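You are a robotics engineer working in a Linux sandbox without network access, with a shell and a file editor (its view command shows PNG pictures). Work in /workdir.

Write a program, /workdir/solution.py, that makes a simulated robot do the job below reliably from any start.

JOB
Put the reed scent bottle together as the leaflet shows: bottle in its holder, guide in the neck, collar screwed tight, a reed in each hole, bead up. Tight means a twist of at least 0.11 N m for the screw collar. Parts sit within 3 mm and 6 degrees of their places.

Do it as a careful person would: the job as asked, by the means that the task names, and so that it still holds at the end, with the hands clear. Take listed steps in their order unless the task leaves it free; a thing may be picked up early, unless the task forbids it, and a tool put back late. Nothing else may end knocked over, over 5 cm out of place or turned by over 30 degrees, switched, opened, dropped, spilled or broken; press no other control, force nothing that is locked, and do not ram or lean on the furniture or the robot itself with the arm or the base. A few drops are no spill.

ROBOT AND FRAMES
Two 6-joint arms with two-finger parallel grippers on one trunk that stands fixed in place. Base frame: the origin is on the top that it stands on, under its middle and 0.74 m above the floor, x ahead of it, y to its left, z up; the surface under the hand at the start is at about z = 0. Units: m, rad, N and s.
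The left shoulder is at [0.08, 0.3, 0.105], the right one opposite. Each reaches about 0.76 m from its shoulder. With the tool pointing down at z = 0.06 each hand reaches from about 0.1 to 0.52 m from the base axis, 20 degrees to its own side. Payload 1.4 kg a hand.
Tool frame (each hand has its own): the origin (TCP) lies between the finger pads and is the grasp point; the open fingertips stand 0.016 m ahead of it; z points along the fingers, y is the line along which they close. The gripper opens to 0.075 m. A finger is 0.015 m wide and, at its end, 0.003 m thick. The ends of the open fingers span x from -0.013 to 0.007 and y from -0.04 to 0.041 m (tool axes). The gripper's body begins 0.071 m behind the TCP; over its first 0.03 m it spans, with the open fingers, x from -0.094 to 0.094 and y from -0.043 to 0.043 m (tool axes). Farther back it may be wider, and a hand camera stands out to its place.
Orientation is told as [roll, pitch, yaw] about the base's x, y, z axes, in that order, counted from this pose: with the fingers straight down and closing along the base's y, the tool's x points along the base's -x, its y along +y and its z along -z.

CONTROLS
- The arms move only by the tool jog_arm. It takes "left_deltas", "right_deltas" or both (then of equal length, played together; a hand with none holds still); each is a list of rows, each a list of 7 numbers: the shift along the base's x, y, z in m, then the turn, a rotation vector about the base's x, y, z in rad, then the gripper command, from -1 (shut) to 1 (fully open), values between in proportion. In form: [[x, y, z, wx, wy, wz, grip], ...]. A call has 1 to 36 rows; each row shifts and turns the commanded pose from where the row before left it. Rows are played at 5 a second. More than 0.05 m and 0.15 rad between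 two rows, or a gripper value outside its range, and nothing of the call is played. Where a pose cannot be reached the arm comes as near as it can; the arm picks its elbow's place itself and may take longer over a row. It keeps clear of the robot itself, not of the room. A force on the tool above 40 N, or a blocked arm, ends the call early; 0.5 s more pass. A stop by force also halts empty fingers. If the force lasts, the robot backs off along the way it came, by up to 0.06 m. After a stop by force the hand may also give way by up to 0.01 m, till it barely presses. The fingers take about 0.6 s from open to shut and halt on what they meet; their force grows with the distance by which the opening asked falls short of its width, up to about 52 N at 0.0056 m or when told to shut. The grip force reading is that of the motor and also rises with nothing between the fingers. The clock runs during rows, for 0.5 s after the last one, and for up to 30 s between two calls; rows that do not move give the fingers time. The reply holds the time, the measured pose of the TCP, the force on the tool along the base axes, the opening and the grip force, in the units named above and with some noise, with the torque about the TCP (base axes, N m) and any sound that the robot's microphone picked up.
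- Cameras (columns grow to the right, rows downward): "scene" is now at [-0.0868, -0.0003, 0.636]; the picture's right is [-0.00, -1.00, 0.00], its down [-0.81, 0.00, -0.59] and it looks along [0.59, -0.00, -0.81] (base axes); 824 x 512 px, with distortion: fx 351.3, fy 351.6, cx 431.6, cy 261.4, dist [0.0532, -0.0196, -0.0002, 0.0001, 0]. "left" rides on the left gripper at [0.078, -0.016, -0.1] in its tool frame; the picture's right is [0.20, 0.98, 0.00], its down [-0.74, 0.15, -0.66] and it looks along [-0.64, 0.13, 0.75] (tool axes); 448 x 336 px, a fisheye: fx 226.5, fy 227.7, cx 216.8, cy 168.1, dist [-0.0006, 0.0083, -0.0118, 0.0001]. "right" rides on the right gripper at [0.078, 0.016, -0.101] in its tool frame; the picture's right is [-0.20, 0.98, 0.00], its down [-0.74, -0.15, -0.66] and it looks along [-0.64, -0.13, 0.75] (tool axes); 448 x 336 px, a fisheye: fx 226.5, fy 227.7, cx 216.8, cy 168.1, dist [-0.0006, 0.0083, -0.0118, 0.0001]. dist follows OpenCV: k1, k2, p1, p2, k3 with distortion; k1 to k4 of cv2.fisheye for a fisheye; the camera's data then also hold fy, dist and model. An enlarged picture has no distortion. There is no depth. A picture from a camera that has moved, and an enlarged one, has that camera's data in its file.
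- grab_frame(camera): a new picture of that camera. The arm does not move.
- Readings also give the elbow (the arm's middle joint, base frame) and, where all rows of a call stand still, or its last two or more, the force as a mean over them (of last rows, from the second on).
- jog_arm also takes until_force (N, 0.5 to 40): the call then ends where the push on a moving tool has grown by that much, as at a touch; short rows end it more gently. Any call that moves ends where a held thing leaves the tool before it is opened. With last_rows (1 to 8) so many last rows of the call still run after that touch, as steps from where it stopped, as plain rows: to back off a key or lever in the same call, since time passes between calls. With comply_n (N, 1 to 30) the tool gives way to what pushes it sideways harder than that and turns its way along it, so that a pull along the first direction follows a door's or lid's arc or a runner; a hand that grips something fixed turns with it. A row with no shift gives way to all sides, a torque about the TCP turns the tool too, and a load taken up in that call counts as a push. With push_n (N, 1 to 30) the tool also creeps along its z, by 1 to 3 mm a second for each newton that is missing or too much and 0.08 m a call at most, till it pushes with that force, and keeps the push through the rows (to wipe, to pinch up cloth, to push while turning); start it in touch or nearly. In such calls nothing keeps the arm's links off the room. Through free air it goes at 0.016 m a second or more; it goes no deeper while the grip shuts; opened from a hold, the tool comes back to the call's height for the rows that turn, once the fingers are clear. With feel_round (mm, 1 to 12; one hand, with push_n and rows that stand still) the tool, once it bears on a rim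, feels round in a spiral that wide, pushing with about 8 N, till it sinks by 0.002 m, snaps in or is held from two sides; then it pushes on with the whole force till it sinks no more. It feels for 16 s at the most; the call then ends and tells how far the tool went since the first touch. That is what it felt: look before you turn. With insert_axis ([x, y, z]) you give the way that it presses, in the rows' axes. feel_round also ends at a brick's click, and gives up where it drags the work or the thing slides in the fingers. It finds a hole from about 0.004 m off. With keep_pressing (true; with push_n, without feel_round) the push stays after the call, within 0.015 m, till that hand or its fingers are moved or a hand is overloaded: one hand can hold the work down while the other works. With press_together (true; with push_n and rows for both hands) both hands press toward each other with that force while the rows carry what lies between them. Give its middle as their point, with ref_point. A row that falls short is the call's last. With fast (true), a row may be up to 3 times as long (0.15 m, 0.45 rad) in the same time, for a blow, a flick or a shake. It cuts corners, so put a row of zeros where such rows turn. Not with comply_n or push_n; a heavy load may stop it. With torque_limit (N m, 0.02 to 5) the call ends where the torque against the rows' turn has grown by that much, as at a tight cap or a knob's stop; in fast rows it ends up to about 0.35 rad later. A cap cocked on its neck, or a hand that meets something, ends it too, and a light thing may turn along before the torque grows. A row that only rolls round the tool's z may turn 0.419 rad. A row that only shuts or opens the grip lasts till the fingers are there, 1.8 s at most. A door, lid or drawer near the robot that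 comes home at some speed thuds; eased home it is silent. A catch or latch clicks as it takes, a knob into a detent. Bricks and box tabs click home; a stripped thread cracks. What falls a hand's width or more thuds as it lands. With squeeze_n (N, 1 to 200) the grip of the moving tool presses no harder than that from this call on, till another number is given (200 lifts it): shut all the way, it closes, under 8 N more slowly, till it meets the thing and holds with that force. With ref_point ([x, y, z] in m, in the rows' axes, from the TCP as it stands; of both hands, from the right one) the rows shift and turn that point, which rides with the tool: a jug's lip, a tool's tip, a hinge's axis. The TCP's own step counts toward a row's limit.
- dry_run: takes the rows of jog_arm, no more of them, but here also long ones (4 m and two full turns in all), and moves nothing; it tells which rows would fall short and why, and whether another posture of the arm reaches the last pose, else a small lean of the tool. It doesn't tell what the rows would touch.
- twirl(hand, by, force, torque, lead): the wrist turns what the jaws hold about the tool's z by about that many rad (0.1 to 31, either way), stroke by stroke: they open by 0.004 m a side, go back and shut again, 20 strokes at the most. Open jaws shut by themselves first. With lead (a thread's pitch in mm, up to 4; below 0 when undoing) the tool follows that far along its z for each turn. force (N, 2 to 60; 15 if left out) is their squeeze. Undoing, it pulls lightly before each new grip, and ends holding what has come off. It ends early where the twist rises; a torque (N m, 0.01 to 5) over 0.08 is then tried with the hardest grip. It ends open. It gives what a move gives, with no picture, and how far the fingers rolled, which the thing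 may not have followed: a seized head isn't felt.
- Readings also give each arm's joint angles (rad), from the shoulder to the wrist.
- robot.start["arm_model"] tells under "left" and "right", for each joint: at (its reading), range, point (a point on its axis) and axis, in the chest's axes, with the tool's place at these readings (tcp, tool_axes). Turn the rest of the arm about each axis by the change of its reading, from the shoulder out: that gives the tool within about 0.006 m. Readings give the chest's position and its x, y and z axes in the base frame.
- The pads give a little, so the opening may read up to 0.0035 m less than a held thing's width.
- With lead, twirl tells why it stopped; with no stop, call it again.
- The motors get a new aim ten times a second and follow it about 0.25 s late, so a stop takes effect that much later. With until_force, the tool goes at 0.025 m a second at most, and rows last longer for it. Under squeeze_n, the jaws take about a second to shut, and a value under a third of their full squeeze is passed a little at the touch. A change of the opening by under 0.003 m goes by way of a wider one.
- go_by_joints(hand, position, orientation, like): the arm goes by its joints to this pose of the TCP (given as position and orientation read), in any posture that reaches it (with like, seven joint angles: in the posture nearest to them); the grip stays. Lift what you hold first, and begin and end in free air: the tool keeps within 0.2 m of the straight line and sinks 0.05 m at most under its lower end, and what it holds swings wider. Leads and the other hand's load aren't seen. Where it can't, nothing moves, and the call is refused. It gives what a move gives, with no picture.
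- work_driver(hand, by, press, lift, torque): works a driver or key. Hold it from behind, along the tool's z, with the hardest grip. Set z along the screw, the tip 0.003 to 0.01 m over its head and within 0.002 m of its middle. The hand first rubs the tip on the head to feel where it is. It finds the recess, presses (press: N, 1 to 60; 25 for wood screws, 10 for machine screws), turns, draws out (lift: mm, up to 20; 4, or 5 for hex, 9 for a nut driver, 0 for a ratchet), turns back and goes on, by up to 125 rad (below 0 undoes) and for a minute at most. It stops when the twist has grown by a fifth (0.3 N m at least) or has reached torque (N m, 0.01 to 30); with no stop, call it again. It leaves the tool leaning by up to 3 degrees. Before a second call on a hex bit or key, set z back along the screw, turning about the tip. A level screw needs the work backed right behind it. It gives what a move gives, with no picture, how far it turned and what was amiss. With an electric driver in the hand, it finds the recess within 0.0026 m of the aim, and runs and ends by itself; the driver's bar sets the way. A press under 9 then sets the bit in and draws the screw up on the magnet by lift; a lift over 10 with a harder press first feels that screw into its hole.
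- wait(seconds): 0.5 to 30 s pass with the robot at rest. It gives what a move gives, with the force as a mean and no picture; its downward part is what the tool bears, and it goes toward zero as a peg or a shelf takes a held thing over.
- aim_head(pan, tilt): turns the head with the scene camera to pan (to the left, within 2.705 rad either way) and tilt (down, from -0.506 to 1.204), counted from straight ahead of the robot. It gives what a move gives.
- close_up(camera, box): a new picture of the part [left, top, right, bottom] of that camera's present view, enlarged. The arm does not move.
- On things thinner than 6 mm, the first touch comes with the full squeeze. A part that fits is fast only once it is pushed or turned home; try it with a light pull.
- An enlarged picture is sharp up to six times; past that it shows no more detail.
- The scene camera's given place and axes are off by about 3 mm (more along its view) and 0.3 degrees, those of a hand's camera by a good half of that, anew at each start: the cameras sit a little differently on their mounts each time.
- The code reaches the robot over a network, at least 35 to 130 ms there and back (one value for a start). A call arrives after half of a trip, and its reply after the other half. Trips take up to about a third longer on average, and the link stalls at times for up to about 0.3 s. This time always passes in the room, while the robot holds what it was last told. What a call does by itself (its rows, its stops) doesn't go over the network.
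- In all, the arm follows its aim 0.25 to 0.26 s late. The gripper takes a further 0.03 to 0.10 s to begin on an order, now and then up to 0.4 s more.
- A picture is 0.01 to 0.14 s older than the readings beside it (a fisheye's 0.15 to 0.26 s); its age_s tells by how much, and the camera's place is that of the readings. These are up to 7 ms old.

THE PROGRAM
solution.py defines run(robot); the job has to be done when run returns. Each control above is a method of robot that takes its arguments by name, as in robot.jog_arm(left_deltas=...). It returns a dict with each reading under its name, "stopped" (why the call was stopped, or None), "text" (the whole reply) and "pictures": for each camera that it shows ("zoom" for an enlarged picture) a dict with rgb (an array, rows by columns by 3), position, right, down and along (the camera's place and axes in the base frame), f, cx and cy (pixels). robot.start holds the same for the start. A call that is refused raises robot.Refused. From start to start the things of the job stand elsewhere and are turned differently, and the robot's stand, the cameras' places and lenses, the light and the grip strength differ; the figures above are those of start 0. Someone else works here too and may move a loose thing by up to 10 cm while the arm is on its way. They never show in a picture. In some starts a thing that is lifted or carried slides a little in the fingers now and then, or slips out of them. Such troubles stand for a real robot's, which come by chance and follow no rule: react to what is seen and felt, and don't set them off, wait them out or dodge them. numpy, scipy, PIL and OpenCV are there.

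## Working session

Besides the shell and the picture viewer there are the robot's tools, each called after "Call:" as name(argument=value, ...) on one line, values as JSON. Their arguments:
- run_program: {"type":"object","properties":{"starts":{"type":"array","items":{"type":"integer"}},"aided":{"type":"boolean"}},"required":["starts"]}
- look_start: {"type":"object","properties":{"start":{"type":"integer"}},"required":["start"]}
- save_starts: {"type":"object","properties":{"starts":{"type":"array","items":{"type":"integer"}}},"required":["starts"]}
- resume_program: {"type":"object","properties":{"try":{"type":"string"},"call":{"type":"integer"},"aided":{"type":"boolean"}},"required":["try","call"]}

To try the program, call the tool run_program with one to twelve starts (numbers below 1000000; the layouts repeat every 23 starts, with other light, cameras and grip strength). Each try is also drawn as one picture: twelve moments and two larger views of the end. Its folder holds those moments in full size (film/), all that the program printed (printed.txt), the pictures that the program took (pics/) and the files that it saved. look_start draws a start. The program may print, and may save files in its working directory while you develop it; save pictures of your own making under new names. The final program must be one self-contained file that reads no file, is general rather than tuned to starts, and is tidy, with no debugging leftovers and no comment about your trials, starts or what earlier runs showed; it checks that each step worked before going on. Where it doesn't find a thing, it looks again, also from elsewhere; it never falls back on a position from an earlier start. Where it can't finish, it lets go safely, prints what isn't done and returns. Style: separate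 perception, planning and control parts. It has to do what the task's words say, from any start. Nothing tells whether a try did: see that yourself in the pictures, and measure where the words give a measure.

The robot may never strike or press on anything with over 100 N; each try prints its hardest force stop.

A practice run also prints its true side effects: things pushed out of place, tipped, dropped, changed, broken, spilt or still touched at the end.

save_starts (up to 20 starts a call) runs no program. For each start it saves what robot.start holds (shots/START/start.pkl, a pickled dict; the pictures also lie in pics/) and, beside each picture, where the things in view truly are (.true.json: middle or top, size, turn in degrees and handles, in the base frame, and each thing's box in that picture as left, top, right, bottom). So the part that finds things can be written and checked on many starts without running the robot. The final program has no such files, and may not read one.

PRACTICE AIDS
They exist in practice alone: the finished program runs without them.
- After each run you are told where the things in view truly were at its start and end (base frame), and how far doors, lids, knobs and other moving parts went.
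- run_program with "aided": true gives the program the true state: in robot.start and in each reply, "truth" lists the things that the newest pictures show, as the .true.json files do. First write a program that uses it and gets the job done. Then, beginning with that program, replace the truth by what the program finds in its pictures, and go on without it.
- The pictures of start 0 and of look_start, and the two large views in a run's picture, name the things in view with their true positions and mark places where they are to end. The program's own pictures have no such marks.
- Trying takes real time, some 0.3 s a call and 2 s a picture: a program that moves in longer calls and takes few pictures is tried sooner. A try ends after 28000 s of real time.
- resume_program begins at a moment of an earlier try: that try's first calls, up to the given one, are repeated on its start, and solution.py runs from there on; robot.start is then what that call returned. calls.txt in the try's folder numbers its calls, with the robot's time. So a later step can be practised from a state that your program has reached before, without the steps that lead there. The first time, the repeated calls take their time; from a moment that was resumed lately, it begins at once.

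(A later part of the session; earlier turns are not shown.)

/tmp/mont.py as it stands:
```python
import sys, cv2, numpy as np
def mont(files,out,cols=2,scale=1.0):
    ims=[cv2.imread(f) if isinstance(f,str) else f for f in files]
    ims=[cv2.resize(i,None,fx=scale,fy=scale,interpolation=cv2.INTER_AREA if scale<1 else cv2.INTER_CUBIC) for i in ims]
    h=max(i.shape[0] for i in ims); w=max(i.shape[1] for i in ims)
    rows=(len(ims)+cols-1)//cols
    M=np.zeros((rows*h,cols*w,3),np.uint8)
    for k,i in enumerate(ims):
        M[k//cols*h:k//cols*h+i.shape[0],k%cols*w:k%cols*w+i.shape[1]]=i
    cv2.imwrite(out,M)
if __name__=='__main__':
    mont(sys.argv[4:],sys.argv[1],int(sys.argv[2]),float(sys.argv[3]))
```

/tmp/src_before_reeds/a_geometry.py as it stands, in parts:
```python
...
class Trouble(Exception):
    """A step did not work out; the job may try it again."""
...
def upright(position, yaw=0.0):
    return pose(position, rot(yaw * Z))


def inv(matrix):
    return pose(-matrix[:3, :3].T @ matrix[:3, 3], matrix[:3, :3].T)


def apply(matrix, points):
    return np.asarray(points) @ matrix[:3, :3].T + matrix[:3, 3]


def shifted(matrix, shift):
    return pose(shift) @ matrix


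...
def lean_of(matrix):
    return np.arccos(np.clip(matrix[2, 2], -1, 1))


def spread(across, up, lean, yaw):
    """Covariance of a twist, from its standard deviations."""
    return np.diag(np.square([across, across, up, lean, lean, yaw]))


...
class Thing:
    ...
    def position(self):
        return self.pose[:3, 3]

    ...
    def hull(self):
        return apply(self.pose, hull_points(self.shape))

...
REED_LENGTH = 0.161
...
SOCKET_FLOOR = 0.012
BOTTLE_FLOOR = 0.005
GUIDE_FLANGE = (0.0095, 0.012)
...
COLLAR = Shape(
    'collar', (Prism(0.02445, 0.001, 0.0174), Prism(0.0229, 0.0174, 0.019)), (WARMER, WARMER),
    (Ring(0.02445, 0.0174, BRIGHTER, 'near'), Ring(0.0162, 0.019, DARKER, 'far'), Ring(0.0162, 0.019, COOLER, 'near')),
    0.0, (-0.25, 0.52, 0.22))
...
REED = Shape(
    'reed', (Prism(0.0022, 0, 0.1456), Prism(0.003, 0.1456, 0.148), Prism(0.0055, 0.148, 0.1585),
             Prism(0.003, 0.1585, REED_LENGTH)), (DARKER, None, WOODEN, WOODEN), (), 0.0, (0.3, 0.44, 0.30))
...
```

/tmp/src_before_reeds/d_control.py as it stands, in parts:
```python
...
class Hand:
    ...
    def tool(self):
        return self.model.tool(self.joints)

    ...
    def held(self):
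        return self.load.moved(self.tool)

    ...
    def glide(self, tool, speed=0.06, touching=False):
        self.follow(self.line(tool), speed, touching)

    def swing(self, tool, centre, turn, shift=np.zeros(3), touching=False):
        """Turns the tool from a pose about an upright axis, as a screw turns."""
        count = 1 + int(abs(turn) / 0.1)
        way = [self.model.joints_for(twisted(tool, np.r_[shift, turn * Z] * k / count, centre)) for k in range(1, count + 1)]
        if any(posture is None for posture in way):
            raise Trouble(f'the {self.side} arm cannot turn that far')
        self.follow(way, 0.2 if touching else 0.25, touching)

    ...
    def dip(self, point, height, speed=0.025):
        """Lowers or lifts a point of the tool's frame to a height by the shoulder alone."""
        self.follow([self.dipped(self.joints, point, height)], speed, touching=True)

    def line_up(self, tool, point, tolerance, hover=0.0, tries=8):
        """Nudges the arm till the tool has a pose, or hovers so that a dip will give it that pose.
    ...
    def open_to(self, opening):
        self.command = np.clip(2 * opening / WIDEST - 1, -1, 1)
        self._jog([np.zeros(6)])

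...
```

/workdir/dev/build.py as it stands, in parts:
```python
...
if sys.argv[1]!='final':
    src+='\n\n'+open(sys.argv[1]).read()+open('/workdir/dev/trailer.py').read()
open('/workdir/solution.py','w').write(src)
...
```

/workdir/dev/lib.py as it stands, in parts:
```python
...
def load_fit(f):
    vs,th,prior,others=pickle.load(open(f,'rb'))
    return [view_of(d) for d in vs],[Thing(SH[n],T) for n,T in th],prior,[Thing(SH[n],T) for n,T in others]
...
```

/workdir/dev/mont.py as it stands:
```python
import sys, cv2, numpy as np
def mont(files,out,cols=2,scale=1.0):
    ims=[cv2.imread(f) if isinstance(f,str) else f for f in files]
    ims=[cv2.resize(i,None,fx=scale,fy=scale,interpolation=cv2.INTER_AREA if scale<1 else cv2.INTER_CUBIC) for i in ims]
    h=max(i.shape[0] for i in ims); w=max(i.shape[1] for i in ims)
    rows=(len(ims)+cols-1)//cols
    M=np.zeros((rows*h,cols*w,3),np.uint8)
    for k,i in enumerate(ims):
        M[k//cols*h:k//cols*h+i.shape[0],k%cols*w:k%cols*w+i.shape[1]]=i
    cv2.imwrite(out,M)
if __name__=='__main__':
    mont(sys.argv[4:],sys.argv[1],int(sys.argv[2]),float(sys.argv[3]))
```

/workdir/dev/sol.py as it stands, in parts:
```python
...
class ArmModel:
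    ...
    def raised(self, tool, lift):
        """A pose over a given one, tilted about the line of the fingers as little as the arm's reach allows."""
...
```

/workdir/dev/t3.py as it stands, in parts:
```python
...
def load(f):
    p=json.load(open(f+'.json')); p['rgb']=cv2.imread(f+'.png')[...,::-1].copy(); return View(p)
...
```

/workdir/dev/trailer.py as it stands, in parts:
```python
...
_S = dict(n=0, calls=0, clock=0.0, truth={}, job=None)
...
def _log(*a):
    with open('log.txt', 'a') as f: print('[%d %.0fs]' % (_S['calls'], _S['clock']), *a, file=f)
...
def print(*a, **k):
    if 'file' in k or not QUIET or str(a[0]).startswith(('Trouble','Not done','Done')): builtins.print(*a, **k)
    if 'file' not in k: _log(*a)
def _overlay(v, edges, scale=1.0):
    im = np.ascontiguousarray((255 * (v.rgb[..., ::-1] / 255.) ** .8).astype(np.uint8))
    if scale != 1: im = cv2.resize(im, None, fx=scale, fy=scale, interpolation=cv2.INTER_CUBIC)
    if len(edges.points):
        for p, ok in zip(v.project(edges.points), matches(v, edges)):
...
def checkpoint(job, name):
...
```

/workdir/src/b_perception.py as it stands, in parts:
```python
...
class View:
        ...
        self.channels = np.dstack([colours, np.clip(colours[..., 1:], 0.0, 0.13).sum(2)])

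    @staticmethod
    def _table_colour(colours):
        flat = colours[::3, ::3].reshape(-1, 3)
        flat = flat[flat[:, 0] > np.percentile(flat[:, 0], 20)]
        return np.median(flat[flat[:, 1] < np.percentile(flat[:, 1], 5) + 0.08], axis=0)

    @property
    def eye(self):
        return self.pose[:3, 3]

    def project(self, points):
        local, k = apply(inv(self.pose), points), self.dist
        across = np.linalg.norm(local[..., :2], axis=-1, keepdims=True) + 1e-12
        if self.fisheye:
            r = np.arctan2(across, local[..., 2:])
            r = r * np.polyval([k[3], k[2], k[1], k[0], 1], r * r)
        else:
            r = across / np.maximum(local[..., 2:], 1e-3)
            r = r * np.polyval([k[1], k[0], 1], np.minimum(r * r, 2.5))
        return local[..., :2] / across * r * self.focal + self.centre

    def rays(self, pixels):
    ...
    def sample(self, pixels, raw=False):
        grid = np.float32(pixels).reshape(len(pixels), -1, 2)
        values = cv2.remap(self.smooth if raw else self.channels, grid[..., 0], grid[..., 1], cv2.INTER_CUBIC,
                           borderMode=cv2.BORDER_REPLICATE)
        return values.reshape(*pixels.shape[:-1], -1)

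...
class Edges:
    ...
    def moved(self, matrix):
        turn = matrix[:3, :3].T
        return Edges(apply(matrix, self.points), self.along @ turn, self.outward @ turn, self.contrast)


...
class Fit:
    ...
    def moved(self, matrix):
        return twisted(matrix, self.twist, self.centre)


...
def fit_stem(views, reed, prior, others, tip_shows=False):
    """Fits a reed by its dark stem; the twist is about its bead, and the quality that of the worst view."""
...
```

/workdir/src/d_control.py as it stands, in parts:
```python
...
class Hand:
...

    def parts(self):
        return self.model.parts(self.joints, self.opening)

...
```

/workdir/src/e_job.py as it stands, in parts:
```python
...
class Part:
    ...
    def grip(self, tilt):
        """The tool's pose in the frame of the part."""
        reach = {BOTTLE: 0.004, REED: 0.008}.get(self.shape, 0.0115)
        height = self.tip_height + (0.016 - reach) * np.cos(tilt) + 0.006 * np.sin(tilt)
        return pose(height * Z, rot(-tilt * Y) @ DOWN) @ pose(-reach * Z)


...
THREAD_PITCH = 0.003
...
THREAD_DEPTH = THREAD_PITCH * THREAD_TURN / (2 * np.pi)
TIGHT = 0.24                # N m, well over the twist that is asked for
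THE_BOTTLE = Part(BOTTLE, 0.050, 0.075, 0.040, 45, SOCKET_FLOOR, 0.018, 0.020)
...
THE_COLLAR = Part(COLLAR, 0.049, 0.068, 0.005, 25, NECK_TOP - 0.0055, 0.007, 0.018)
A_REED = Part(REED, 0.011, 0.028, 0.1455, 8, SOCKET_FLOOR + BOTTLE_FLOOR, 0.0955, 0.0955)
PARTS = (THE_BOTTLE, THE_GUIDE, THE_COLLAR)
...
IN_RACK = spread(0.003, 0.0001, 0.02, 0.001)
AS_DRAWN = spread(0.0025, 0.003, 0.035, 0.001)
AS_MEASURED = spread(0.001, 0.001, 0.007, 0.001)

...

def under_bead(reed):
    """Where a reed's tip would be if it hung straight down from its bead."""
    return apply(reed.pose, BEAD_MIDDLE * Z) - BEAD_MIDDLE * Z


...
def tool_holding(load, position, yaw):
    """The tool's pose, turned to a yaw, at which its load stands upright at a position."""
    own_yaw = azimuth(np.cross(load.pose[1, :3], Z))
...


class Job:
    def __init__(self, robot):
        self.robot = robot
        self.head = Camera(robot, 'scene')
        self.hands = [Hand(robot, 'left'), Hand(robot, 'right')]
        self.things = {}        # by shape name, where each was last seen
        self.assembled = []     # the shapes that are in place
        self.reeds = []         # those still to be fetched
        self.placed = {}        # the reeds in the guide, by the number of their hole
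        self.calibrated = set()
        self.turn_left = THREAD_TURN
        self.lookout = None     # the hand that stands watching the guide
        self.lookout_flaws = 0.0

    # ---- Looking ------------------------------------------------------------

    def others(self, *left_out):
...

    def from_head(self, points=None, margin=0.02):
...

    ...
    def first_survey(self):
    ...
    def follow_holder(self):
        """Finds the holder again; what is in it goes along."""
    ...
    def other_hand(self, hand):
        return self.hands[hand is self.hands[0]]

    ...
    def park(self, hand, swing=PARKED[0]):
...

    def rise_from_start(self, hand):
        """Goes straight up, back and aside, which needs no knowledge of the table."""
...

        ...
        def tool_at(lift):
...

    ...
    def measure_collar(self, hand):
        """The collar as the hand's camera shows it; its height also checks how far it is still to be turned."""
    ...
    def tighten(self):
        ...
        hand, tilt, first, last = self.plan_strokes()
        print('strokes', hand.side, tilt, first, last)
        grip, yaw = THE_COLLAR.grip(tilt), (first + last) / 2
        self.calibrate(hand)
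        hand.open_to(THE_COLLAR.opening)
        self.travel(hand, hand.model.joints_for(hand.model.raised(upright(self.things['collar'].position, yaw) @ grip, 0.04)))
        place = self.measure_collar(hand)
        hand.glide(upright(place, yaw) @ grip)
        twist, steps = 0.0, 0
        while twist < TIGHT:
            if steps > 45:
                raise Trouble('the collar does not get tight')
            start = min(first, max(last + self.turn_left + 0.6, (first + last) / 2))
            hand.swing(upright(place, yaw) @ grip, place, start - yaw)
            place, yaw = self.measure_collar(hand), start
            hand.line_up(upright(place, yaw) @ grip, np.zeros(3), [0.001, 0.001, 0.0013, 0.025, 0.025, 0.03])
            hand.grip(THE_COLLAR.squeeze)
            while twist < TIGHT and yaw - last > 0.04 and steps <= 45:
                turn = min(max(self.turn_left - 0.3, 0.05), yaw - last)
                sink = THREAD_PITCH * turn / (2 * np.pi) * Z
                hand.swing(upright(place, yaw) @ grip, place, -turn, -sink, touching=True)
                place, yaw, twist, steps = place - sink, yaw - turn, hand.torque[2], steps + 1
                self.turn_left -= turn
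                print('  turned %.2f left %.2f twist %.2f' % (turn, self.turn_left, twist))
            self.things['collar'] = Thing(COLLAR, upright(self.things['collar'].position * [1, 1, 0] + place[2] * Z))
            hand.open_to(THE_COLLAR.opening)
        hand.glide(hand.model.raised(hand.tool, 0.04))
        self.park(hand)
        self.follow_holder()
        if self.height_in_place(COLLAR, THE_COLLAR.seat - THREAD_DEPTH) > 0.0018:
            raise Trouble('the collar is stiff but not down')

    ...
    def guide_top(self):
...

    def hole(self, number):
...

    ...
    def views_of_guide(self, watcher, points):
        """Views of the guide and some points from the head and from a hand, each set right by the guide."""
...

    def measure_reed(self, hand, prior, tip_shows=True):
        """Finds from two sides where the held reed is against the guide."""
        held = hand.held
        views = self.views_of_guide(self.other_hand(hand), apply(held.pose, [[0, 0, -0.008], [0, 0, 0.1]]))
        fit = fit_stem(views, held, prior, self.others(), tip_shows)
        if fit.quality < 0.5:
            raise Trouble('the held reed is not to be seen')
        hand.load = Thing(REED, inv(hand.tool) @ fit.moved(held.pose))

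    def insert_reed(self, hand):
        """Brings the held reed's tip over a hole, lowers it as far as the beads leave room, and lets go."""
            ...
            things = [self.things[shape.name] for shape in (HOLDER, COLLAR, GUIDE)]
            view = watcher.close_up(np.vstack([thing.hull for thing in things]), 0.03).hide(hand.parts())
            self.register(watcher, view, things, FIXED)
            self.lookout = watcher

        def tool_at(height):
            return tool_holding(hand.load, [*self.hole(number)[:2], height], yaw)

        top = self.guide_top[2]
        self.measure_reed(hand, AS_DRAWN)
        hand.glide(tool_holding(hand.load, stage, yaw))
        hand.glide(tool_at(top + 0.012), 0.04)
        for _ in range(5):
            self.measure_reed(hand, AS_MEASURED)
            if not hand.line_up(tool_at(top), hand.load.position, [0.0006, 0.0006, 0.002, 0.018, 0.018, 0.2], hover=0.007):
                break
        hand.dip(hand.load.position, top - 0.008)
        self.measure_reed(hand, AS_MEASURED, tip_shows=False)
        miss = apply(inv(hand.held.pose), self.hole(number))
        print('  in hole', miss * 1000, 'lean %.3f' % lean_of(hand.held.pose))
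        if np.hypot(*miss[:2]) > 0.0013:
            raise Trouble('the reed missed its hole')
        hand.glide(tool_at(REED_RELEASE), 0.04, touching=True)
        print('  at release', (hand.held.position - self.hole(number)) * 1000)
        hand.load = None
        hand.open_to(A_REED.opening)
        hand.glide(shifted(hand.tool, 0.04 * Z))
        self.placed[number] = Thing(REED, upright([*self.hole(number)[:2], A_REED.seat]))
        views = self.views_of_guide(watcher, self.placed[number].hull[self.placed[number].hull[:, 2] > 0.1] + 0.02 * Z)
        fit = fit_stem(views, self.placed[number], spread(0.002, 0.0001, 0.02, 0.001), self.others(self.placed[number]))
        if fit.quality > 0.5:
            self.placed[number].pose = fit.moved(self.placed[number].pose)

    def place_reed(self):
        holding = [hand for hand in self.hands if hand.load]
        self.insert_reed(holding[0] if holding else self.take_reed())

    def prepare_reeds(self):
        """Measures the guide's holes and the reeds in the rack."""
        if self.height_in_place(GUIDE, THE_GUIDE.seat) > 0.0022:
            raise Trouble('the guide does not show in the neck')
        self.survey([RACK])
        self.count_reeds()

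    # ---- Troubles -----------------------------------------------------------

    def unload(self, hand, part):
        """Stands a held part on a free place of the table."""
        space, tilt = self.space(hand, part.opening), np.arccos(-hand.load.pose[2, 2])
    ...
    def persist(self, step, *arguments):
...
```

```bash
cd /workdir; grep -n -A12 "Trouble" runs/020_start0/log.txt | cut -c1-170 | head -24; grep -B6 "Trouble" runs/020_start0/log.txt | cut -c1-170; sed -n '/tighten/,$p' runs/020_start0/log.txt | grep -v "views_of_guide" | cut -c1-175
```

```text
27:[25 54s] Trouble: the left camera does not show the bottle where it was.
28-[25 54s] recover
29-[26 57s] park left
30-[28 62s]   fit 016_holder_follow_holder q 1.00 n 111 [-0.1 -0.   0.1 -0.6 -0.8 -0.1] sd [0.3 0.1 0.4 2.7 1.6 1.5]
31-[29 62s]   fit 017_bottle_height_in_place q 0.26 n 20 [ -0.2  -0.7  -3.4 -19.4  -2.7  78.2] sd [ 0.5  0.2  0.8  4.4 19.3 13.2]
32-[30 62s]   fit 018_guide_fit_any_yaw q 0.03 n 6 [ -0.   -0.   -0.7   5.3  -0.3 -13.5] sd [ 0.5  0.3  0.7 16.3 19.8 18.3]
33-[30 62s]   fit 019_guide_fit_any_yaw q 0.04 n 8 [-0.  -0.4 -0.7  9.4 -0.3  8.7] sd [ 0.5  0.3  0.7 15.6 19.8 17.8]
34-[31 62s]   fit 020_collar_height_in_place q 0.02 n 4 [ 0.3 -0.1  7.9  1.4  9.8  0. ] sd [ 0.5  0.2  0.8 13.2 19.6 30. ]
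35-[33 62s]   fit 021_rack_fit_any_yaw q 0.86 n 83 [  0.2  -0.   -0.1  -0.7  -0.7 130.2] sd [0.2 0.1 0.3 1.7 1.6 1.5]
36-[33 62s]   fit 022_rack_fit_any_yaw q 0.86 n 83 [ 0.2 -0.  -0.1 -0.7 -0.7 -0.8] sd [0.2 0.1 0.3 1.6 1.6 1.5]
37-[34 62s]   fit 023_bottle_fit_any_yaw q 0.77 n 89 [ -0.9  -0.2  -0.1  -0.2  -0.6 -84.8] sd [0.1 0.1 0.3 1.5 1.4 4.6]
38-[34 62s]   fit 024_bottle_fit_any_yaw q 0.78 n 90 [-0.9 -0.2 -0.1 -0.3 -0.5 45.3] sd [0.1 0.1 0.3 1.5 1.4 4.6]
39-[35 62s]   fit 025_guide_fit_any_yaw q 0.97 n 204 [ -0.3  -0.   -0.1  -0.9   0.5 108.4] sd [0.2 0.2 0.3 1.8 1.8 4.3]
[17 16s] bottle left 0.15 5.879013878515898 6.28188399214992 None
[17 16s] calibrate left
[20 45s]   fit 013_holder_register q 1.00 n 108 [ -3.3   1.4   1.1 -14.6   5.5  -3.8] sd [0.1 0.1 0.2 3.9 2.6 1.7]
[22 49s]   fit 014_holder_register q 1.00 n 108 [-2.6  1.4  0.4 -2.3  7.  -0.6] sd [0.1 0.1 0.2 4.9 2.1 2. ]
[22 49s] pick left bottle  
[25 54s]   fit 015_bottle_register q 0.00 n 0 [ 0. -0.  0. -0. -0.  0.] sd [ 7.2  6.7  4.5 17.4 19.8 81.9]
[25 54s] Trouble: the left camera does not show the bottle where it was.
[124 229s] tighten
[124 229s] strokes left 0.15 0.8802781380588112 -2.419721861941187
[124 229s] calibrate left
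[127 238s]   fit 087_holder_register q 0.97 n 59 [ 0.1  0.5  0.2  0.1 -1.1  1.1] sd [0.1 0.1 0.2 3.1 2.9 1.8]
[127 238s]   fit 088_collar_measure_collar q 0.91 n 170 [ 0.9 -0.4 -0.7  1.6  4.   0. ] sd [ 0.1  0.1  0.2  3.4  3.2 10. ]
[127 238s] turn left 12.566370614359172 by height 12.43975379157753
[130 246s]   fit 089_holder_register q 0.97 n 60 [-2.9  0.5  0.3  2.9  6.8 -1.5] sd [0.1 0.1 0.2 4.1 3.9 1.6]
[130 246s]   fit 090_collar_measure_collar q 0.90 n 166 [-0.2  0.1  0.2  0.6  1.4  0.1] sd [ 0.1  0.1  0.1  3.   3.2 10. ]
[130 246s] turn left 12.566370614359172 by height 12.829762156837418
[133 251s]   line_up 3 calls [-1.4  0.5  5.9 -1.9 -9.3  0.2] -> [ 0.1  0.5 -0.7  9.  -4.1 -1.3]
[134 252s]   grip width 48.1 force 22.7
[136 261s]   turned 3.30 left 9.27 twist 0.03
[140 272s]   fit 091_holder_register q 0.97 n 65 [-0.7  0.2 -0.1  0.7  1.6  2. ] sd [0.1 0.1 0.2 3.2 3.5 1.6]
[140 272s]   fit 092_collar_measure_collar q 0.77 n 128 [-0.3  0.7 -0.1 -0.3 -0.6  0. ] sd [ 0.1  0.1  0.2  2.9  3.2 10. ]
[140 272s] turn left 9.266370614359175 by height 9.49547672481012
[141 274s]   line_up 1 calls [-0.4  1.7 -1.2  2.4  2.4  5. ] -> [-0.2  0.8 -0.5 -1.7  0.6 12.4]
[142 276s]   grip width 48.0 force 25.8
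[143 283s]   turned 3.30 left 5.97 twist 0.03
[147 294s]   fit 093_holder_register q 0.97 n 66 [-0.4 -0.5  0.1 -0.   0.6  0.9] sd [0.1 0.1 0.2 2.9 3.2 1.5]
[147 294s]   fit 094_collar_measure_collar q 0.87 n 144 [-0.   0.   0.   0.8 -1.1  0. ] sd [ 0.1  0.1  0.1  2.9  3.3 10. ]
[147 294s] turn left 5.966370614359177 by height 6.178984622864345
[148 296s]   line_up 1 calls [-0.8 -1.3  0.5 -2.2 -2.6 -1.9] -> [-0.1 -0.2  0.4  3.2 -7.1 -5.9]
[149 298s]   grip width 47.6 force 23.0
[151 306s]   turned 3.30 left 2.67 twist 0.00
[155 317s]   fit 095_holder_register q 0.97 n 62 [ 0.1  0.3  0.1 -0.1  0.3  2.4] sd [0.1 0.1 0.2 3.  3.1 1.5]
[155 317s]   fit 096_collar_measure_collar q 0.88 n 144 [ 0.   0.1 -0.1  0.4  0.7  0. ] sd [ 0.1  0.1  0.2  3.1  3.4 10. ]
[155 317s] turn left 2.666370614359179 by height 2.6891559055093675
[155 317s]   line_up 0 calls [-0.1 -0.6 -1.5 -3.  -3.2  3. ] -> [-0.1 -0.6 -1.5 -3.  -3.2  3. ]
[156 319s]   grip width 48.3 force 23.6
[157 325s]   turned 2.37 left 0.30 twist 0.07
[158 327s]   turned 0.05 left 0.25 twist 0.10
[159 328s]   turned 0.05 left 0.20 twist 0.11
[160 330s]   turned 0.05 left 0.15 twist 0.17
[161 332s]   turned 0.05 left 0.10 twist 0.13
[162 333s]   turned 0.05 left 0.05 twist 0.17
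[163 335s]   turned 0.05 left -0.00 twist 0.22
[164 336s]   turned 0.05 left -0.05 twist 0.08
[165 338s]   turned 0.05 left -0.10 twist 0.12
[166 340s]   turned 0.05 left -0.15 twist 0.26
[168 343s] park left
[171 352s]   fit 097_holder_follow_holder q 0.99 n 83 [ 0.   0.   0.1 -0.2 -1.2 -1. ] sd [0.3 0.1 0.4 2.8 2.  1.6]
[172 352s]   fit 098_collar_height_in_place q 0.88 n 144 [-0.3  0.2  0.5 -2.  -0.8  0.1] sd [ 0.4  0.   0.4  3.6  2.9 30. ]
[173 352s]   fit 099_guide_fit_any_yaw q 0.96 n 158 [  0.1   0.4  -0.   -1.    0.3 -65.6] sd [0.5 0.1 0.5 5.9 4.4 4.7]
[173 352s]   fit 100_guide_fit_any_yaw q 0.96 n 158 [ 0.1  0.4 -0.  -3.   0.3 70. ] sd [0.5 0.1 0.5 5.9 4.3 4.7]
[175 352s]   fit 101_rack_fit_any_yaw q 0.86 n 83 [  0.1   0.   -0.1  -0.9  -0.7 129.7] sd [0.2 0.1 0.3 1.6 1.6 1.5]
[175 352s]   fit 102_rack_fit_any_yaw q 0.86 n 83 [ 0.1  0.  -0.1 -0.9 -0.8 -1.4] sd [0.2 0.1 0.3 1.6 1.6 1.5]
[176 352s] CHECKPOINT tight
[176 352s] take_reed
[176 352s] park left
[176 352s] reed right 0.9 0.11159161242642655 [ 341.1 -266.7    7.5]
[176 352s] calibrate right
[176 352s] calibrate right 
[179 369s]   fit 103_rack_register q 0.83 n 73 [-3.3 -2.4 -0.9 -7.6  7.7  3.4] sd [0.2 0.3 0.2 2.  2.4 2.3]
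[181 376s]   fit 104_rack_register q 0.84 n 72 [ 0.3  0.   1.  -6.   1.1 -1.1] sd [0.4 0.2 0.3 3.6 2.6 4.8]
[184 381s]   stem 105_stem_take_reed q 1.00 n 43 [-0.  -1.9 -0.  -4.7  0.  -0. ] sd [ 3.   0.3  0.1  6.2 20.   1. ] tip [-0.  -2.6 -0. ]
[188 388s]   line_up 2 calls [ 0.2 -0.2 -3.5 -5.   9.3 -0.7] -> [ 0.2 -0.9 -0.  -3.3 -4.5 -9.7]
[189 390s]   grip width 9.9 force 12.6
[190 394s] insert_reed right
[190 394s]   hole 4 yaw 0.82 flaws 0.53 [-31.8 -31.8  17.5]
[194 408s]   fit 106_holder_register q 0.84 n 321 [ 2.1 -1.1  0.7 -0.3 -1.5  3.5] sd [0.1 0.2 0.2 1.4 1.  2.1]
[196 408s]   stem 109_stem_measure_reed q 1.00 n 65 [ -1.3  -1.6   1.7 -11.7  15.2  -0. ] sd [0.4 0.3 0.5 2.8 3.6 1. ] tip [-3.6 -3.3  1.7]
[200 415s]   stem 112_stem_measure_reed q 1.00 n 71 [-0.6  0.7  0.1 -1.8  1.6  0. ] sd [0.3 0.3 0.4 2.5 2.9 1. ] tip [-0.8  0.4  0.1]
[204 422s]   line_up 4 calls [ -0.4  -1.8  -0.   23.  -25.2   1.1] -> [ 0.6 -0.  -0.   0.9 -1.5  0.7]
[206 422s]   stem 115_stem_measure_reed q 1.00 n 71 [ 0.3 -0.1 -7.2 -0.7  2.6 -0. ] sd [0.3 0.3 0.5 2.5 2.9 1. ] tip [-0.1 -0.2 -7.2]
[209 428s]   line_up 3 calls [  0.9   0.3  -0.  -11.5   7.2   0.6] -> [ 0.3  0.1 -0.  -7.2 10.5 -5.5]
[211 428s]   stem 118_stem_measure_reed q 0.96 n 68 [ 0.7 -0.3 -5.6 -1.8  2.3  0. ] sd [0.3 0.3 0.6 2.6 3.1 1. ] tip [ 0.3 -0.6 -5.6]
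[214 434s]   line_up 3 calls [  0.1   0.7  -0.  -15.6  16.9  -5.5] -> [-0.5  0.3 -0.  -4.6  0.7 -2.6]
[216 434s]   stem 121_stem_measure_reed q 0.92 n 66 [-0.9  0.6  9.7 -1.2 -4.8 -0. ] sd [0.3 0.3 0.5 2.7 3.2 1. ] tip [-0.2  0.4  9.7]
[220 441s]   line_up 4 calls [-0.7 -0.5 -0.  14.2 -9.7 -2.5] -> [-0.7 -0.1 -0.  15.8 -6.2 -4.8]
[222 441s]   stem 124_stem_measure_reed q 1.00 n 72 [ 0.1 -0.2 -7.3  0.2  3.2 -0. ] sd [0.3 0.2 0.5 2.5 2.9 1. ] tip [-0.4 -0.2 -7.3]
[223 444s]   line_up 1 calls [-0.2  0.3  0.   2.4  2.1 -4.8] -> [ 0.5 -0.2 -0.   2.8  0.1 -4.4]
[226 446s]   stem 127_stem_measure_reed q 1.00 n 68 [ 0.3  0.1 -0.  -1.2 -0.4  0. ] sd [0.3 0.3 1.  2.7 3.1 1. ] tip [ 0.3 -0.1 -0. ]
[226 446s]   in hole [-0.4  0.1  9.5] lean 0.023
[227 453s]   at release [  1.6   0.4 -75.8]
[231 457s]   stem 130_stem_insert_reed q 1.00 n 31 [-0.5  0.   0.  -5.1  0.1 -0. ] sd [ 0.4  0.4  0.1  9.  10.2  1. ] tip [-0.5 -0.8  0. ]
[231 457s] take_reed
[231 457s] reed right 0.9 -0.00867598086096414 [ 346.6 -300.3    7.6]
[231 457s] calibrate right
[231 457s] calibrate right 
[234 464s]   stem 131_stem_take_reed q 1.00 n 42 [-0.2 -1.4 -0.  -9.   1.2 -0. ] sd [ 3.   0.5  0.1  6.9 19.8  1. ] tip [-0.4 -2.8 -0. ]
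[238 471s]   line_up 2 calls [-1.2  0.3 -1.7  0.8 10.  -0.9] -> [ 1.  -0.9  0.3  1.6 -1.9 -0.9]
[239 474s]   grip width 9.9 force 9.6
[240 477s] insert_reed right
[240 477s]   hole 3 yaw 0.82 flaws 0.53 [-31.8 -31.8  17.5]
[243 483s]   stem 134_stem_measure_reed q 1.00 n 67 [-1.6 -1.3  0.9 -7.9 10.   0. ] sd [0.4 0.3 0.5 2.8 3.5 1. ] tip [-3.1 -2.5  0.9]
[247 490s]   stem 137_stem_measure_reed q 1.00 n 56 [-0.7  0.8 -7.7  4.6  9.6  0. ] sd [0.3 0.3 0.6 2.5 3.  1. ] tip [-2.1  1.5 -7.7]
[255 503s]   line_up 8 calls [  1.5  -0.2  -0.    4.2 -18.5   1.6] -> [-2.  -0.7 -0.  10.7 -9.2 -7. ]
[257 503s]   stem 140_stem_measure_reed q 0.94 n 60 [-0.1 -0.   7.1 -3.7 -4.9 -0. ] sd [0.3 0.3 0.4 2.7 3.1 1. ] tip [ 0.6 -0.6  7.1]
[260 509s]   line_up 3 calls [ -2.9  -0.4  -0.   26.7 -15.9  -7. ] -> [ 0.4  0.7 -0.   0.2 -0.6 -1.4]
[262 509s]   stem 143_stem_measure_reed q 1.00 n 56 [ 0.2 -0.1 -5.1 -0.5  2.2  0. ] sd [0.3 0.3 0.6 2.5 3.  1. ] tip [-0.1 -0.2 -5.2]
[266 516s]   line_up 4 calls [ 0.6  0.9 -0.  -8.4  5.6 -1.5] -> [ 0.  -0.4 -0.  -7.2  7.1 -5.5]
[268 516s]   stem 146_stem_measure_reed q 0.96 n 54 [ 0.3 -0.4  5.9 -1.7 -4.2 -0. ] sd [0.3 0.3 0.5 2.6 3.1 1. ] tip [ 0.9 -0.7  5.9]
[270 521s]   line_up 2 calls [-1.1  0.1 -0.   4.9  1.7 -5.4] -> [-0.4  0.2 -0.  -0.2 -5.   4.2]
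[272 521s]   stem 149_stem_measure_reed q 1.00 n 57 [-0.9  0.5 -4.8  2.4  2.8  0. ] sd [0.3 0.3 0.6 2.5 3.  1. ] tip [-1.3  0.9 -4.8]
[273 524s]   line_up 1 calls [  1.   -0.6  -0.  -11.1  -0.    4.1] -> [ 0.3  0.5 -0.  -7.1  4.9  0.6]
[276 526s]   stem 152_stem_measure_reed q 1.00 n 56 [ 0.7 -0.5 -0.  -1.6 -2.   0. ] sd [0.3 0.3 1.  2.7 3.1 1. ] tip [ 1.  -0.7 -0. ]
[276 526s]   in hole [-0.1 -0.   8. ] lean 0.010
[277 532s]   at release [  0.    0.5 -76.9]
[281 536s]   stem 155_stem_insert_reed q 1.00 n 27 [-0.6 -0.6 -0.   4.2  5.7 -0. ] sd [ 0.5  0.4  0.1  9.1 11.6  1. ] tip [-1.5  0.   0. ]
[281 536s] end; wall 939 s, of it in calls 830 s
```

View /workdir/runs/020_start0/film.png

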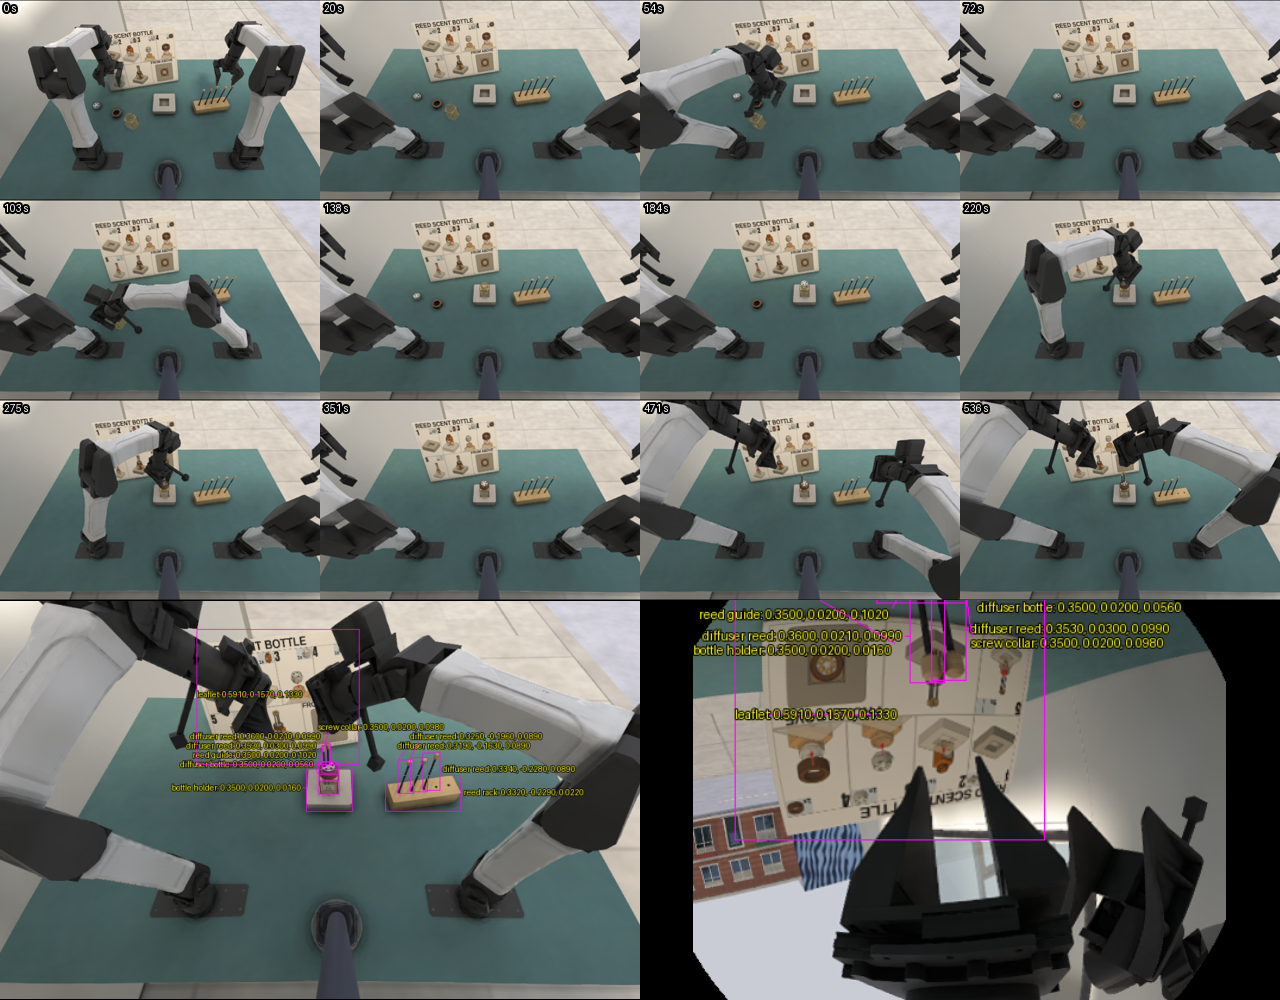

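```bash
cd /workdir; grep -E "turned|strokes|in hole|release|flaws" runs/020_start6/log.txt | cut -c1-120; awk '$1>=157 && $1<=166' runs/020_start0/moves.txt | sed 's/bias.*F/F/' | cut -c1-170; ls runs/020_start0/dbg | grep -E "^(015|109|115|130|155|105).*jpg"; cd runs/020_start0/dbg; python3 /workdir/dev/mont.py /tmp/m.png 4 0.55 015*_0.jpg 105*_0.jpg 109*.jpg 115*.jpg 155*.jpg
```

```text
[102 198s] strokes right 0.0 2.2863854421445424 -1.0136145578554558
[116 234s]   turned 3.30 left 9.27 twist 0.05
[124 258s]   turned 3.30 left 5.97 twist 0.01
[131 280s]   turned 3.30 left 2.67 twist 0.02
[137 299s]   turned 2.37 left 0.30 twist 0.05
[138 301s]   turned 0.05 left 0.25 twist 0.07
[139 302s]   turned 0.05 left 0.20 twist 0.11
[140 304s]   turned 0.05 left 0.15 twist 0.13
[141 305s]   turned 0.05 left 0.10 twist 0.13
[142 307s]   turned 0.05 left 0.05 twist 0.13
[143 308s]   turned 0.05 left -0.00 twist 0.18
[144 310s]   turned 0.05 left -0.05 twist 0.22
[145 312s]   turned 0.05 left -0.10 twist 0.19
[146 313s]   turned 0.05 left -0.15 twist 0.22
[147 315s]   turned 0.05 left -0.20 twist 0.19
[148 316s]   turned 0.05 left -0.25 twist 0.39
[171 366s]   hole 2 yaw 0.64 flaws 0.73 [-17.2  41.6  17.7]
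[204 419s]   in hole [-0.9 -0.2  8.5] lean 0.017
[205 426s]   at release [ -0.5  -0.5 -76.2]
[216 446s]   hole 3 yaw 0.64 flaws 0.73 [-31.8  31.8  17.7]
[248 490s]   in hole [ 1.1 -0.2  9.1] lean 0.032
[249 497s]   at release [ -0.4  -0.1 -75.8]
157 left 1 22 want [  -69.9    16.6   -13.5  -116.3  -250.  -2286.9] miss [ -3.5  -2.   10.2  -3.3   6.7 -10. ] F [-2.2, 1.9, 0.1]
158 left 1 2 want [ -5.   -3.   11.6   1.2   1.4 -58.5] miss [ -0.7  -2.6  11.5  -5.2   2.5 -11.8] F [-2.7, 3.2, 0.7]
159 left 1 2 want [ -2.1  -3.6  13.   -0.4  -2.6 -60.4] miss [ -0.3  -4.5  13.6  -3.9   7.3 -15.3] F [-0.8, 1.5, -0.4]
160 left 1 2 want [ -1.7  -5.6  15.2   1.    2.4 -64. ] miss [  0.   -4.5  14.2  -5.7   0.8 -18.6] F [-2.5, 1.0, 0.0]
161 left 1 2 want [ -1.2  -5.6  15.8  -0.5  -3.8 -67.5] miss [ -2.1  -6.5  17.6  -7.5   4.4 -20.4] F [-3.6, 2.3, -0.3]
162 left 1 2 want [ -3.3  -7.6  19.3  -2.1   0.1 -69.4] miss [ -0.9  -6.4  17.5  -6.4   0.6 -26.7] F [-0.9, 0.8, -0.4]
163 left 1 2 want [ -2.   -7.6  19.3  -0.9  -3.4 -75.8] miss [ -1.2  -6.9  17.8  -5.2   6.6 -24.6] F [0.5, -0.7, 0.9]
164 left 1 2 want [ -2.2  -8.1  19.6   0.6   2.9 -73.9] miss [ -1.4  -8.   19.1  -6.6   2.2 -20.4] F [-4.0, 1.7, 0.2]
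165 left 1 2 want [ -2.3  -9.3  20.9  -0.7  -1.2 -69.8] miss [ -0.2  -5.7  16.3  -2.9   8.  -17.1] F [-1.1, -1.2, 0.4]
166 left 1 2 want [ -1.1  -7.   18.2   3.2   4.9 -66.7] miss [  1.8  -7.   18.2  -4.3   4.9 -28. ] F [-1.2, -0.6, -1.0]
015_bottle_register_0.jpg
105_stem_take_reed_0.jpg
109_stem_measure_reed_0.jpg
109_stem_measure_reed_1.jpg
115_stem_measure_reed_0.jpg
115_stem_measure_reed_1.jpg
130_stem_insert_reed_0.jpg
130_stem_insert_reed_1.jpg
155_stem_insert_reed_0.jpg
155_stem_insert_reed_1.jpg
```

View /tmp/m.png

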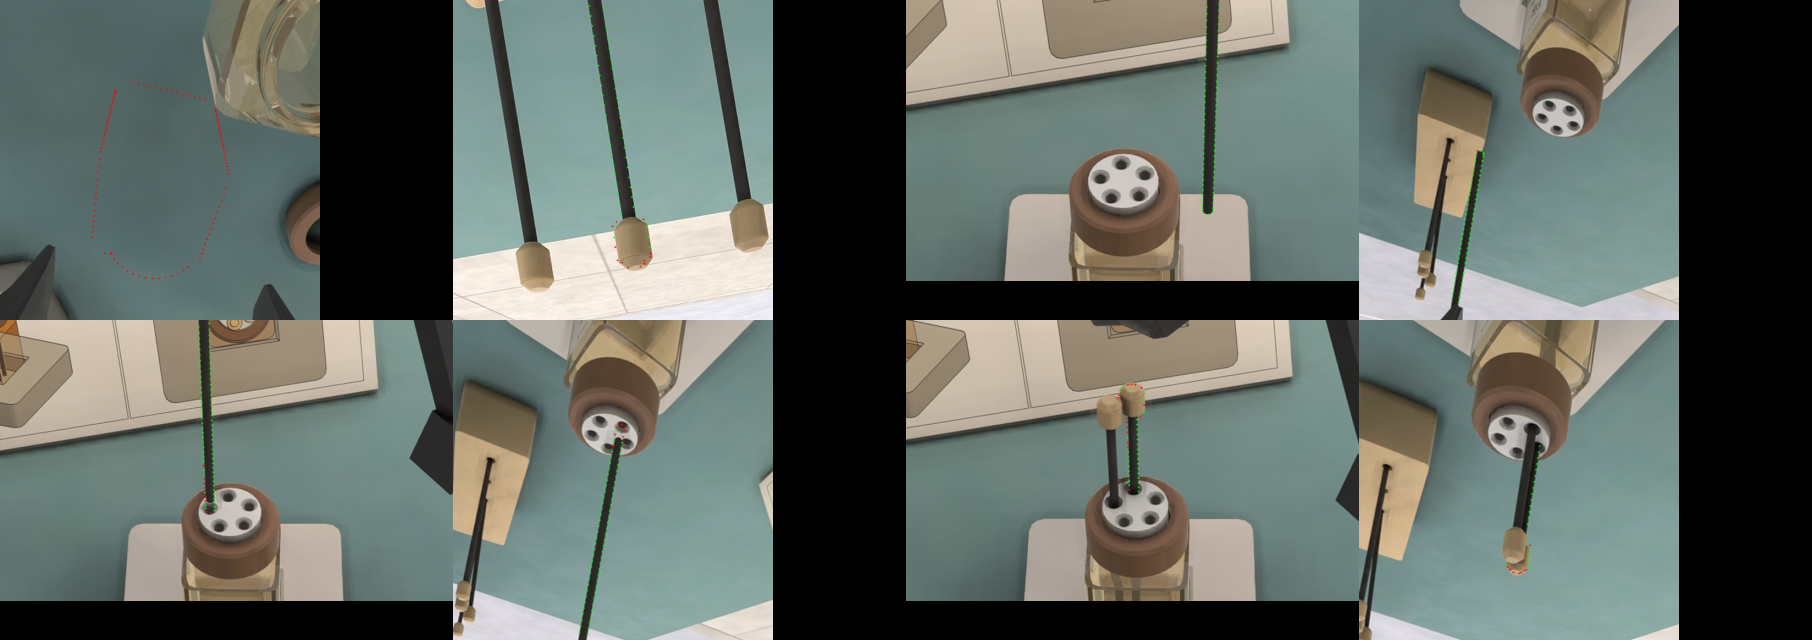

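```bash
cd /workdir; python3 - <<'EOF'
def rep(a,b,n=1):
    global s
    assert s.count(a)>=1,a
    s=s.replace(a,b)
p='src/a_geometry.py'; s=open(p).read()
rep("BOTTLE_FLOOR = 0.005","BOTTLE_FLOOR = 0.006")
open(p,'w').write(s)
p='src/b_perception.py'; s=open(p).read()
s=s.rstrip('\n')+'''


def stands_proud(view, reed):
    """Whether a reed's dark stem shows where its bead should be."""
    stem, bead = (view.sample(view.project(apply(reed.pose, np.linspace(*heights, 12)[:, None] * Z))[None])[0, :, 0]
                  for heights in ((0.11, 0.14), (0.149, 0.158)))
    return np.mean(bead < np.percentile(stem, 25) + 0.4) > 0.35


'''
open(p,'w').write(s)
p='src/e_job.py'; s=open(p).read()
rep("TIGHT = 0.24                # N m, well over the twist that is asked for",
    "FIRM, TIGHT = 0.2, 0.3      # N m as read, with the wrist's friction in it")
rep("AS_MEASURED = spread(0.001, 0.001, 0.007, 0.001)","AS_MEASURED = spread(0.0012, 0.0002, 0.01, 0.001)")
a=s.index("        twist, steps = 0.0, 0\n"); b=s.index("        hand.glide(hand.model.raised(hand.tool, 0.04))\n        self.park(hand)\n        self.follow_holder()")
s=s[:a]+'''        twists = []
        while not is_tight(twists):
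            start = min(first, max(last + self.turn_left + 0.8, (first + last) / 2))
            hand.swing(upright(place, yaw) @ grip, place, start - yaw)
            place, yaw = self.measure_collar(hand), start
            hand.line_up(upright(place, yaw) @ grip, np.zeros(3), [0.001, 0.001, 0.0013, 0.025, 0.025, 0.03])
            hand.grip(THE_COLLAR.squeeze)
            while not is_tight(twists) and yaw - last > 0.03:
                if len(twists) > 50:
                    raise Trouble('the collar does not get tight')
                turn = min(max(self.turn_left - 0.15, 0.04), yaw - last)
                sink = THREAD_PITCH * turn / (2 * np.pi) * Z
                hand.swing(upright(place, yaw) @ grip, place, -turn, -sink, touching=True)
                place, yaw = place - sink, yaw - turn
                twists.append(hand.torque[2])
                self.turn_left -= turn
                print('  turned %.2f left %.2f twist %.2f' % (turn, self.turn_left, twists[-1]))
            self.things['collar'] = Thing(COLLAR, upright(self.things['collar'].position * [1, 1, 0] + place[2] * Z))
            hand.open_to(THE_COLLAR.opening)
'''+s[b:]
rep('''def under_bead''','''def is_tight(twists):
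    """Whether the twists read so far show the collar to be tight: a high one, or a run of firm ones."""
    return max(twists, default=0) > TIGHT or sum(twist > FIRM for twist in twists) >= 6


def under_bead''')
rep("def measure_reed(self, hand, prior, tip_shows=True):","def measure_reed(self, hand, prior=AS_MEASURED, tip_shows=False):")
a=s.index("        top = self.guide_top[2]\n        self.measure_reed(hand, AS_DRAWN)"); b=s.index("    def place_reed(")
s=s[:a]+'''        top = self.guide_top[2]
        self.measure_reed(hand, AS_DRAWN, tip_shows=True)
        hand.glide(tool_holding(hand.load, stage, yaw))
        hand.glide(tool_at(top + 0.011), 0.04)
        for _ in range(5):
            self.measure_reed(hand)
            if not hand.line_up(tool_at(top), hand.load.position, [0.0008, 0.0008, 0.002, 0.02, 0.02, 0.2], hover=0.008, tries=4):
                break
        hand.dip(hand.load.position, top - 0.009)
        self.measure_reed(hand)
        miss = apply(inv(hand.held.pose), self.hole(number))
        print('  in hole', miss * 1000, 'lean %.3f' % lean_of(hand.held.pose))
        if np.hypot(*miss[:2]) > 0.0017 or miss[2] < 0.004:
            raise Trouble('the reed missed its hole')
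        fingers = hand.fingertip[2] - hand.held.position[2]
        hand.glide(tool_at(A_REED.seat + max(REED_LENGTH + 0.003 - fingers, 0)), 0.04, touching=True)
        print('  at release', (hand.held.position - self.hole(number)) * 1000)
        hand.load = None
        self.placed[number] = Thing(REED, upright([*self.hole(number)[:2], A_REED.seat]))
        hand.open_to(A_REED.opening)
        hand.glide(shifted(hand.tool, 0.04 * Z))
        self.settle_reed(hand, number)

    def settle_reed(self, hand, number):
        """Checks that a reed has gone down, and taps it where its bead has caught on the others."""
        reed = self.placed[number]
        for _ in range(3):
            views = self.views_of_guide(self.other_hand(hand), reed.hull[reed.hull[:, 2] > 0.1] + 0.01 * Z)
            fit = fit_stem(views, reed, IN_GUIDE, self.others(reed))
            if fit.quality > 0.5:
                reed.pose = fit.moved(reed.pose)
            if not any(stands_proud(view, reed) for view in views):
                return
            print('Trouble: proud')
            hand.open_to(0.004)
            top, fingertip = apply(reed.pose, REED_LENGTH * Z), apply(inv(hand.tool), hand.fingertip)
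            hand.glide(shifted(hand.tool, top + 0.03 * Z - hand.fingertip))
            hand.dip(fingertip, top[2] + 0.002)
            hand.glide(shifted(hand.tool, 0.04 * Z))
        self.doubts.append('a reed may not be all the way down')

'''+s[b:]
rep("AS_DRAWN =","IN_GUIDE = spread(0.0015, 0.0001, 0.02, 0.001)\nAS_DRAWN =")
rep("        self.lookout_flaws = 0.0\n","        self.lookout_flaws = 0.0\n        self.doubts = []\n")
open(p,'w').write(s)
p='src/d_control.py'; s=open(p).read()
rep('''    def parts(self):''','''    @property
    def fingertip(self):
        """The lowest point of the fingers, midway between them."""
        balls = np.array(self.parts()[-4::2])
        lowest = balls[:, (balls[..., 2] - balls[..., 3]).mean(0).argmin()].mean(0)
        return lowest[:3] - lowest[3] * Z

    def parts(self):''')
open(p,'w').write(s)
p='dev/trailer.py'; s=open(p).read()
rep("    if 'file' not in k: _log(*a)","""    if 'file' not in k: _log(*a)
    if str(a[0]).startswith('Trouble'): _truth()
def _truth():
    T = _S['truth']; T = T.get('things', []) if isinstance(T, dict) else T
    _log('   truth', *['%s %s %s %s;' % (t['name'].split()[-1], t['centre'], t.get('yaw'), t.get('tilt', '')) for t in T])""")
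open(p,'w').write(s)
EOF
cat > dev/m1.py <<'EOF'
TRACED=['first_survey','calibrate','pick','put','park','tighten','recover','take_reed','insert_reed']
def MAIN(robot):
    job=Job(robot)
    for hand in job.hands: job.rise_from_start(hand)
    job.first_survey()
    for n,t in job.things.items(): _log(n,t.position*1000,'%.1f'%np.degrees(t.yaw))
    _log('head',job.head.correction[:3,3]*1000,len(job.reeds),'reeds')
    for part in PARTS: job.persist(job.fit_part,part)
    job.persist(job.tighten)
    job.persist(job.prepare_reeds)
    checkpoint(job,'tight')
    while len(job.placed)<5: job.persist(job.place_reed)
    for hand in job.hands: job.park(hand)
    job.from_head(job.things['guide'].hull,.1); _truth()
EOF
python3 dev/build.py dev/m1.py; cd dev; python3 - <<'EOF'
from lib import *
import types
job=Job(types.SimpleNamespace(start=pickle.load(open('/workdir/shots/0/start.pkl','rb')))); h=job.hands[1]; print(h.fingertip*1000,h.tool[:3,3]*1000)
for f in sorted(glob.glob('/workdir/runs/020_start*/dbg/*insert_reed.pkl')):
    vs,th,prior,o=load_fit(f); r=th[0]; r.pose=fit_stem(vs,r,IN_GUIDE,o).moved(r.pose)
    print([[bool(stands_proud(v,Thing(REED,shifted(r.pose,-d*Z)))) for v in vs] for d in (-.002,0,.002,.006,.01,.018)])
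EOF
```

```text
2207 lines
[ 404.78 -292.25  106.25] [ 399.4 -292.5  122.3]
[[False, False], [False, False], [False, False], [False, False], [True, True], [True, True]]
[[False, False], [False, False], [False, False], [False, False], [True, False], [True, True]]
[[False, False], [False, False], [False, False], [False, False], [True, True], [True, True]]
[[False, False], [False, False], [False, False], [False, True], [True, True], [True, True]]
```

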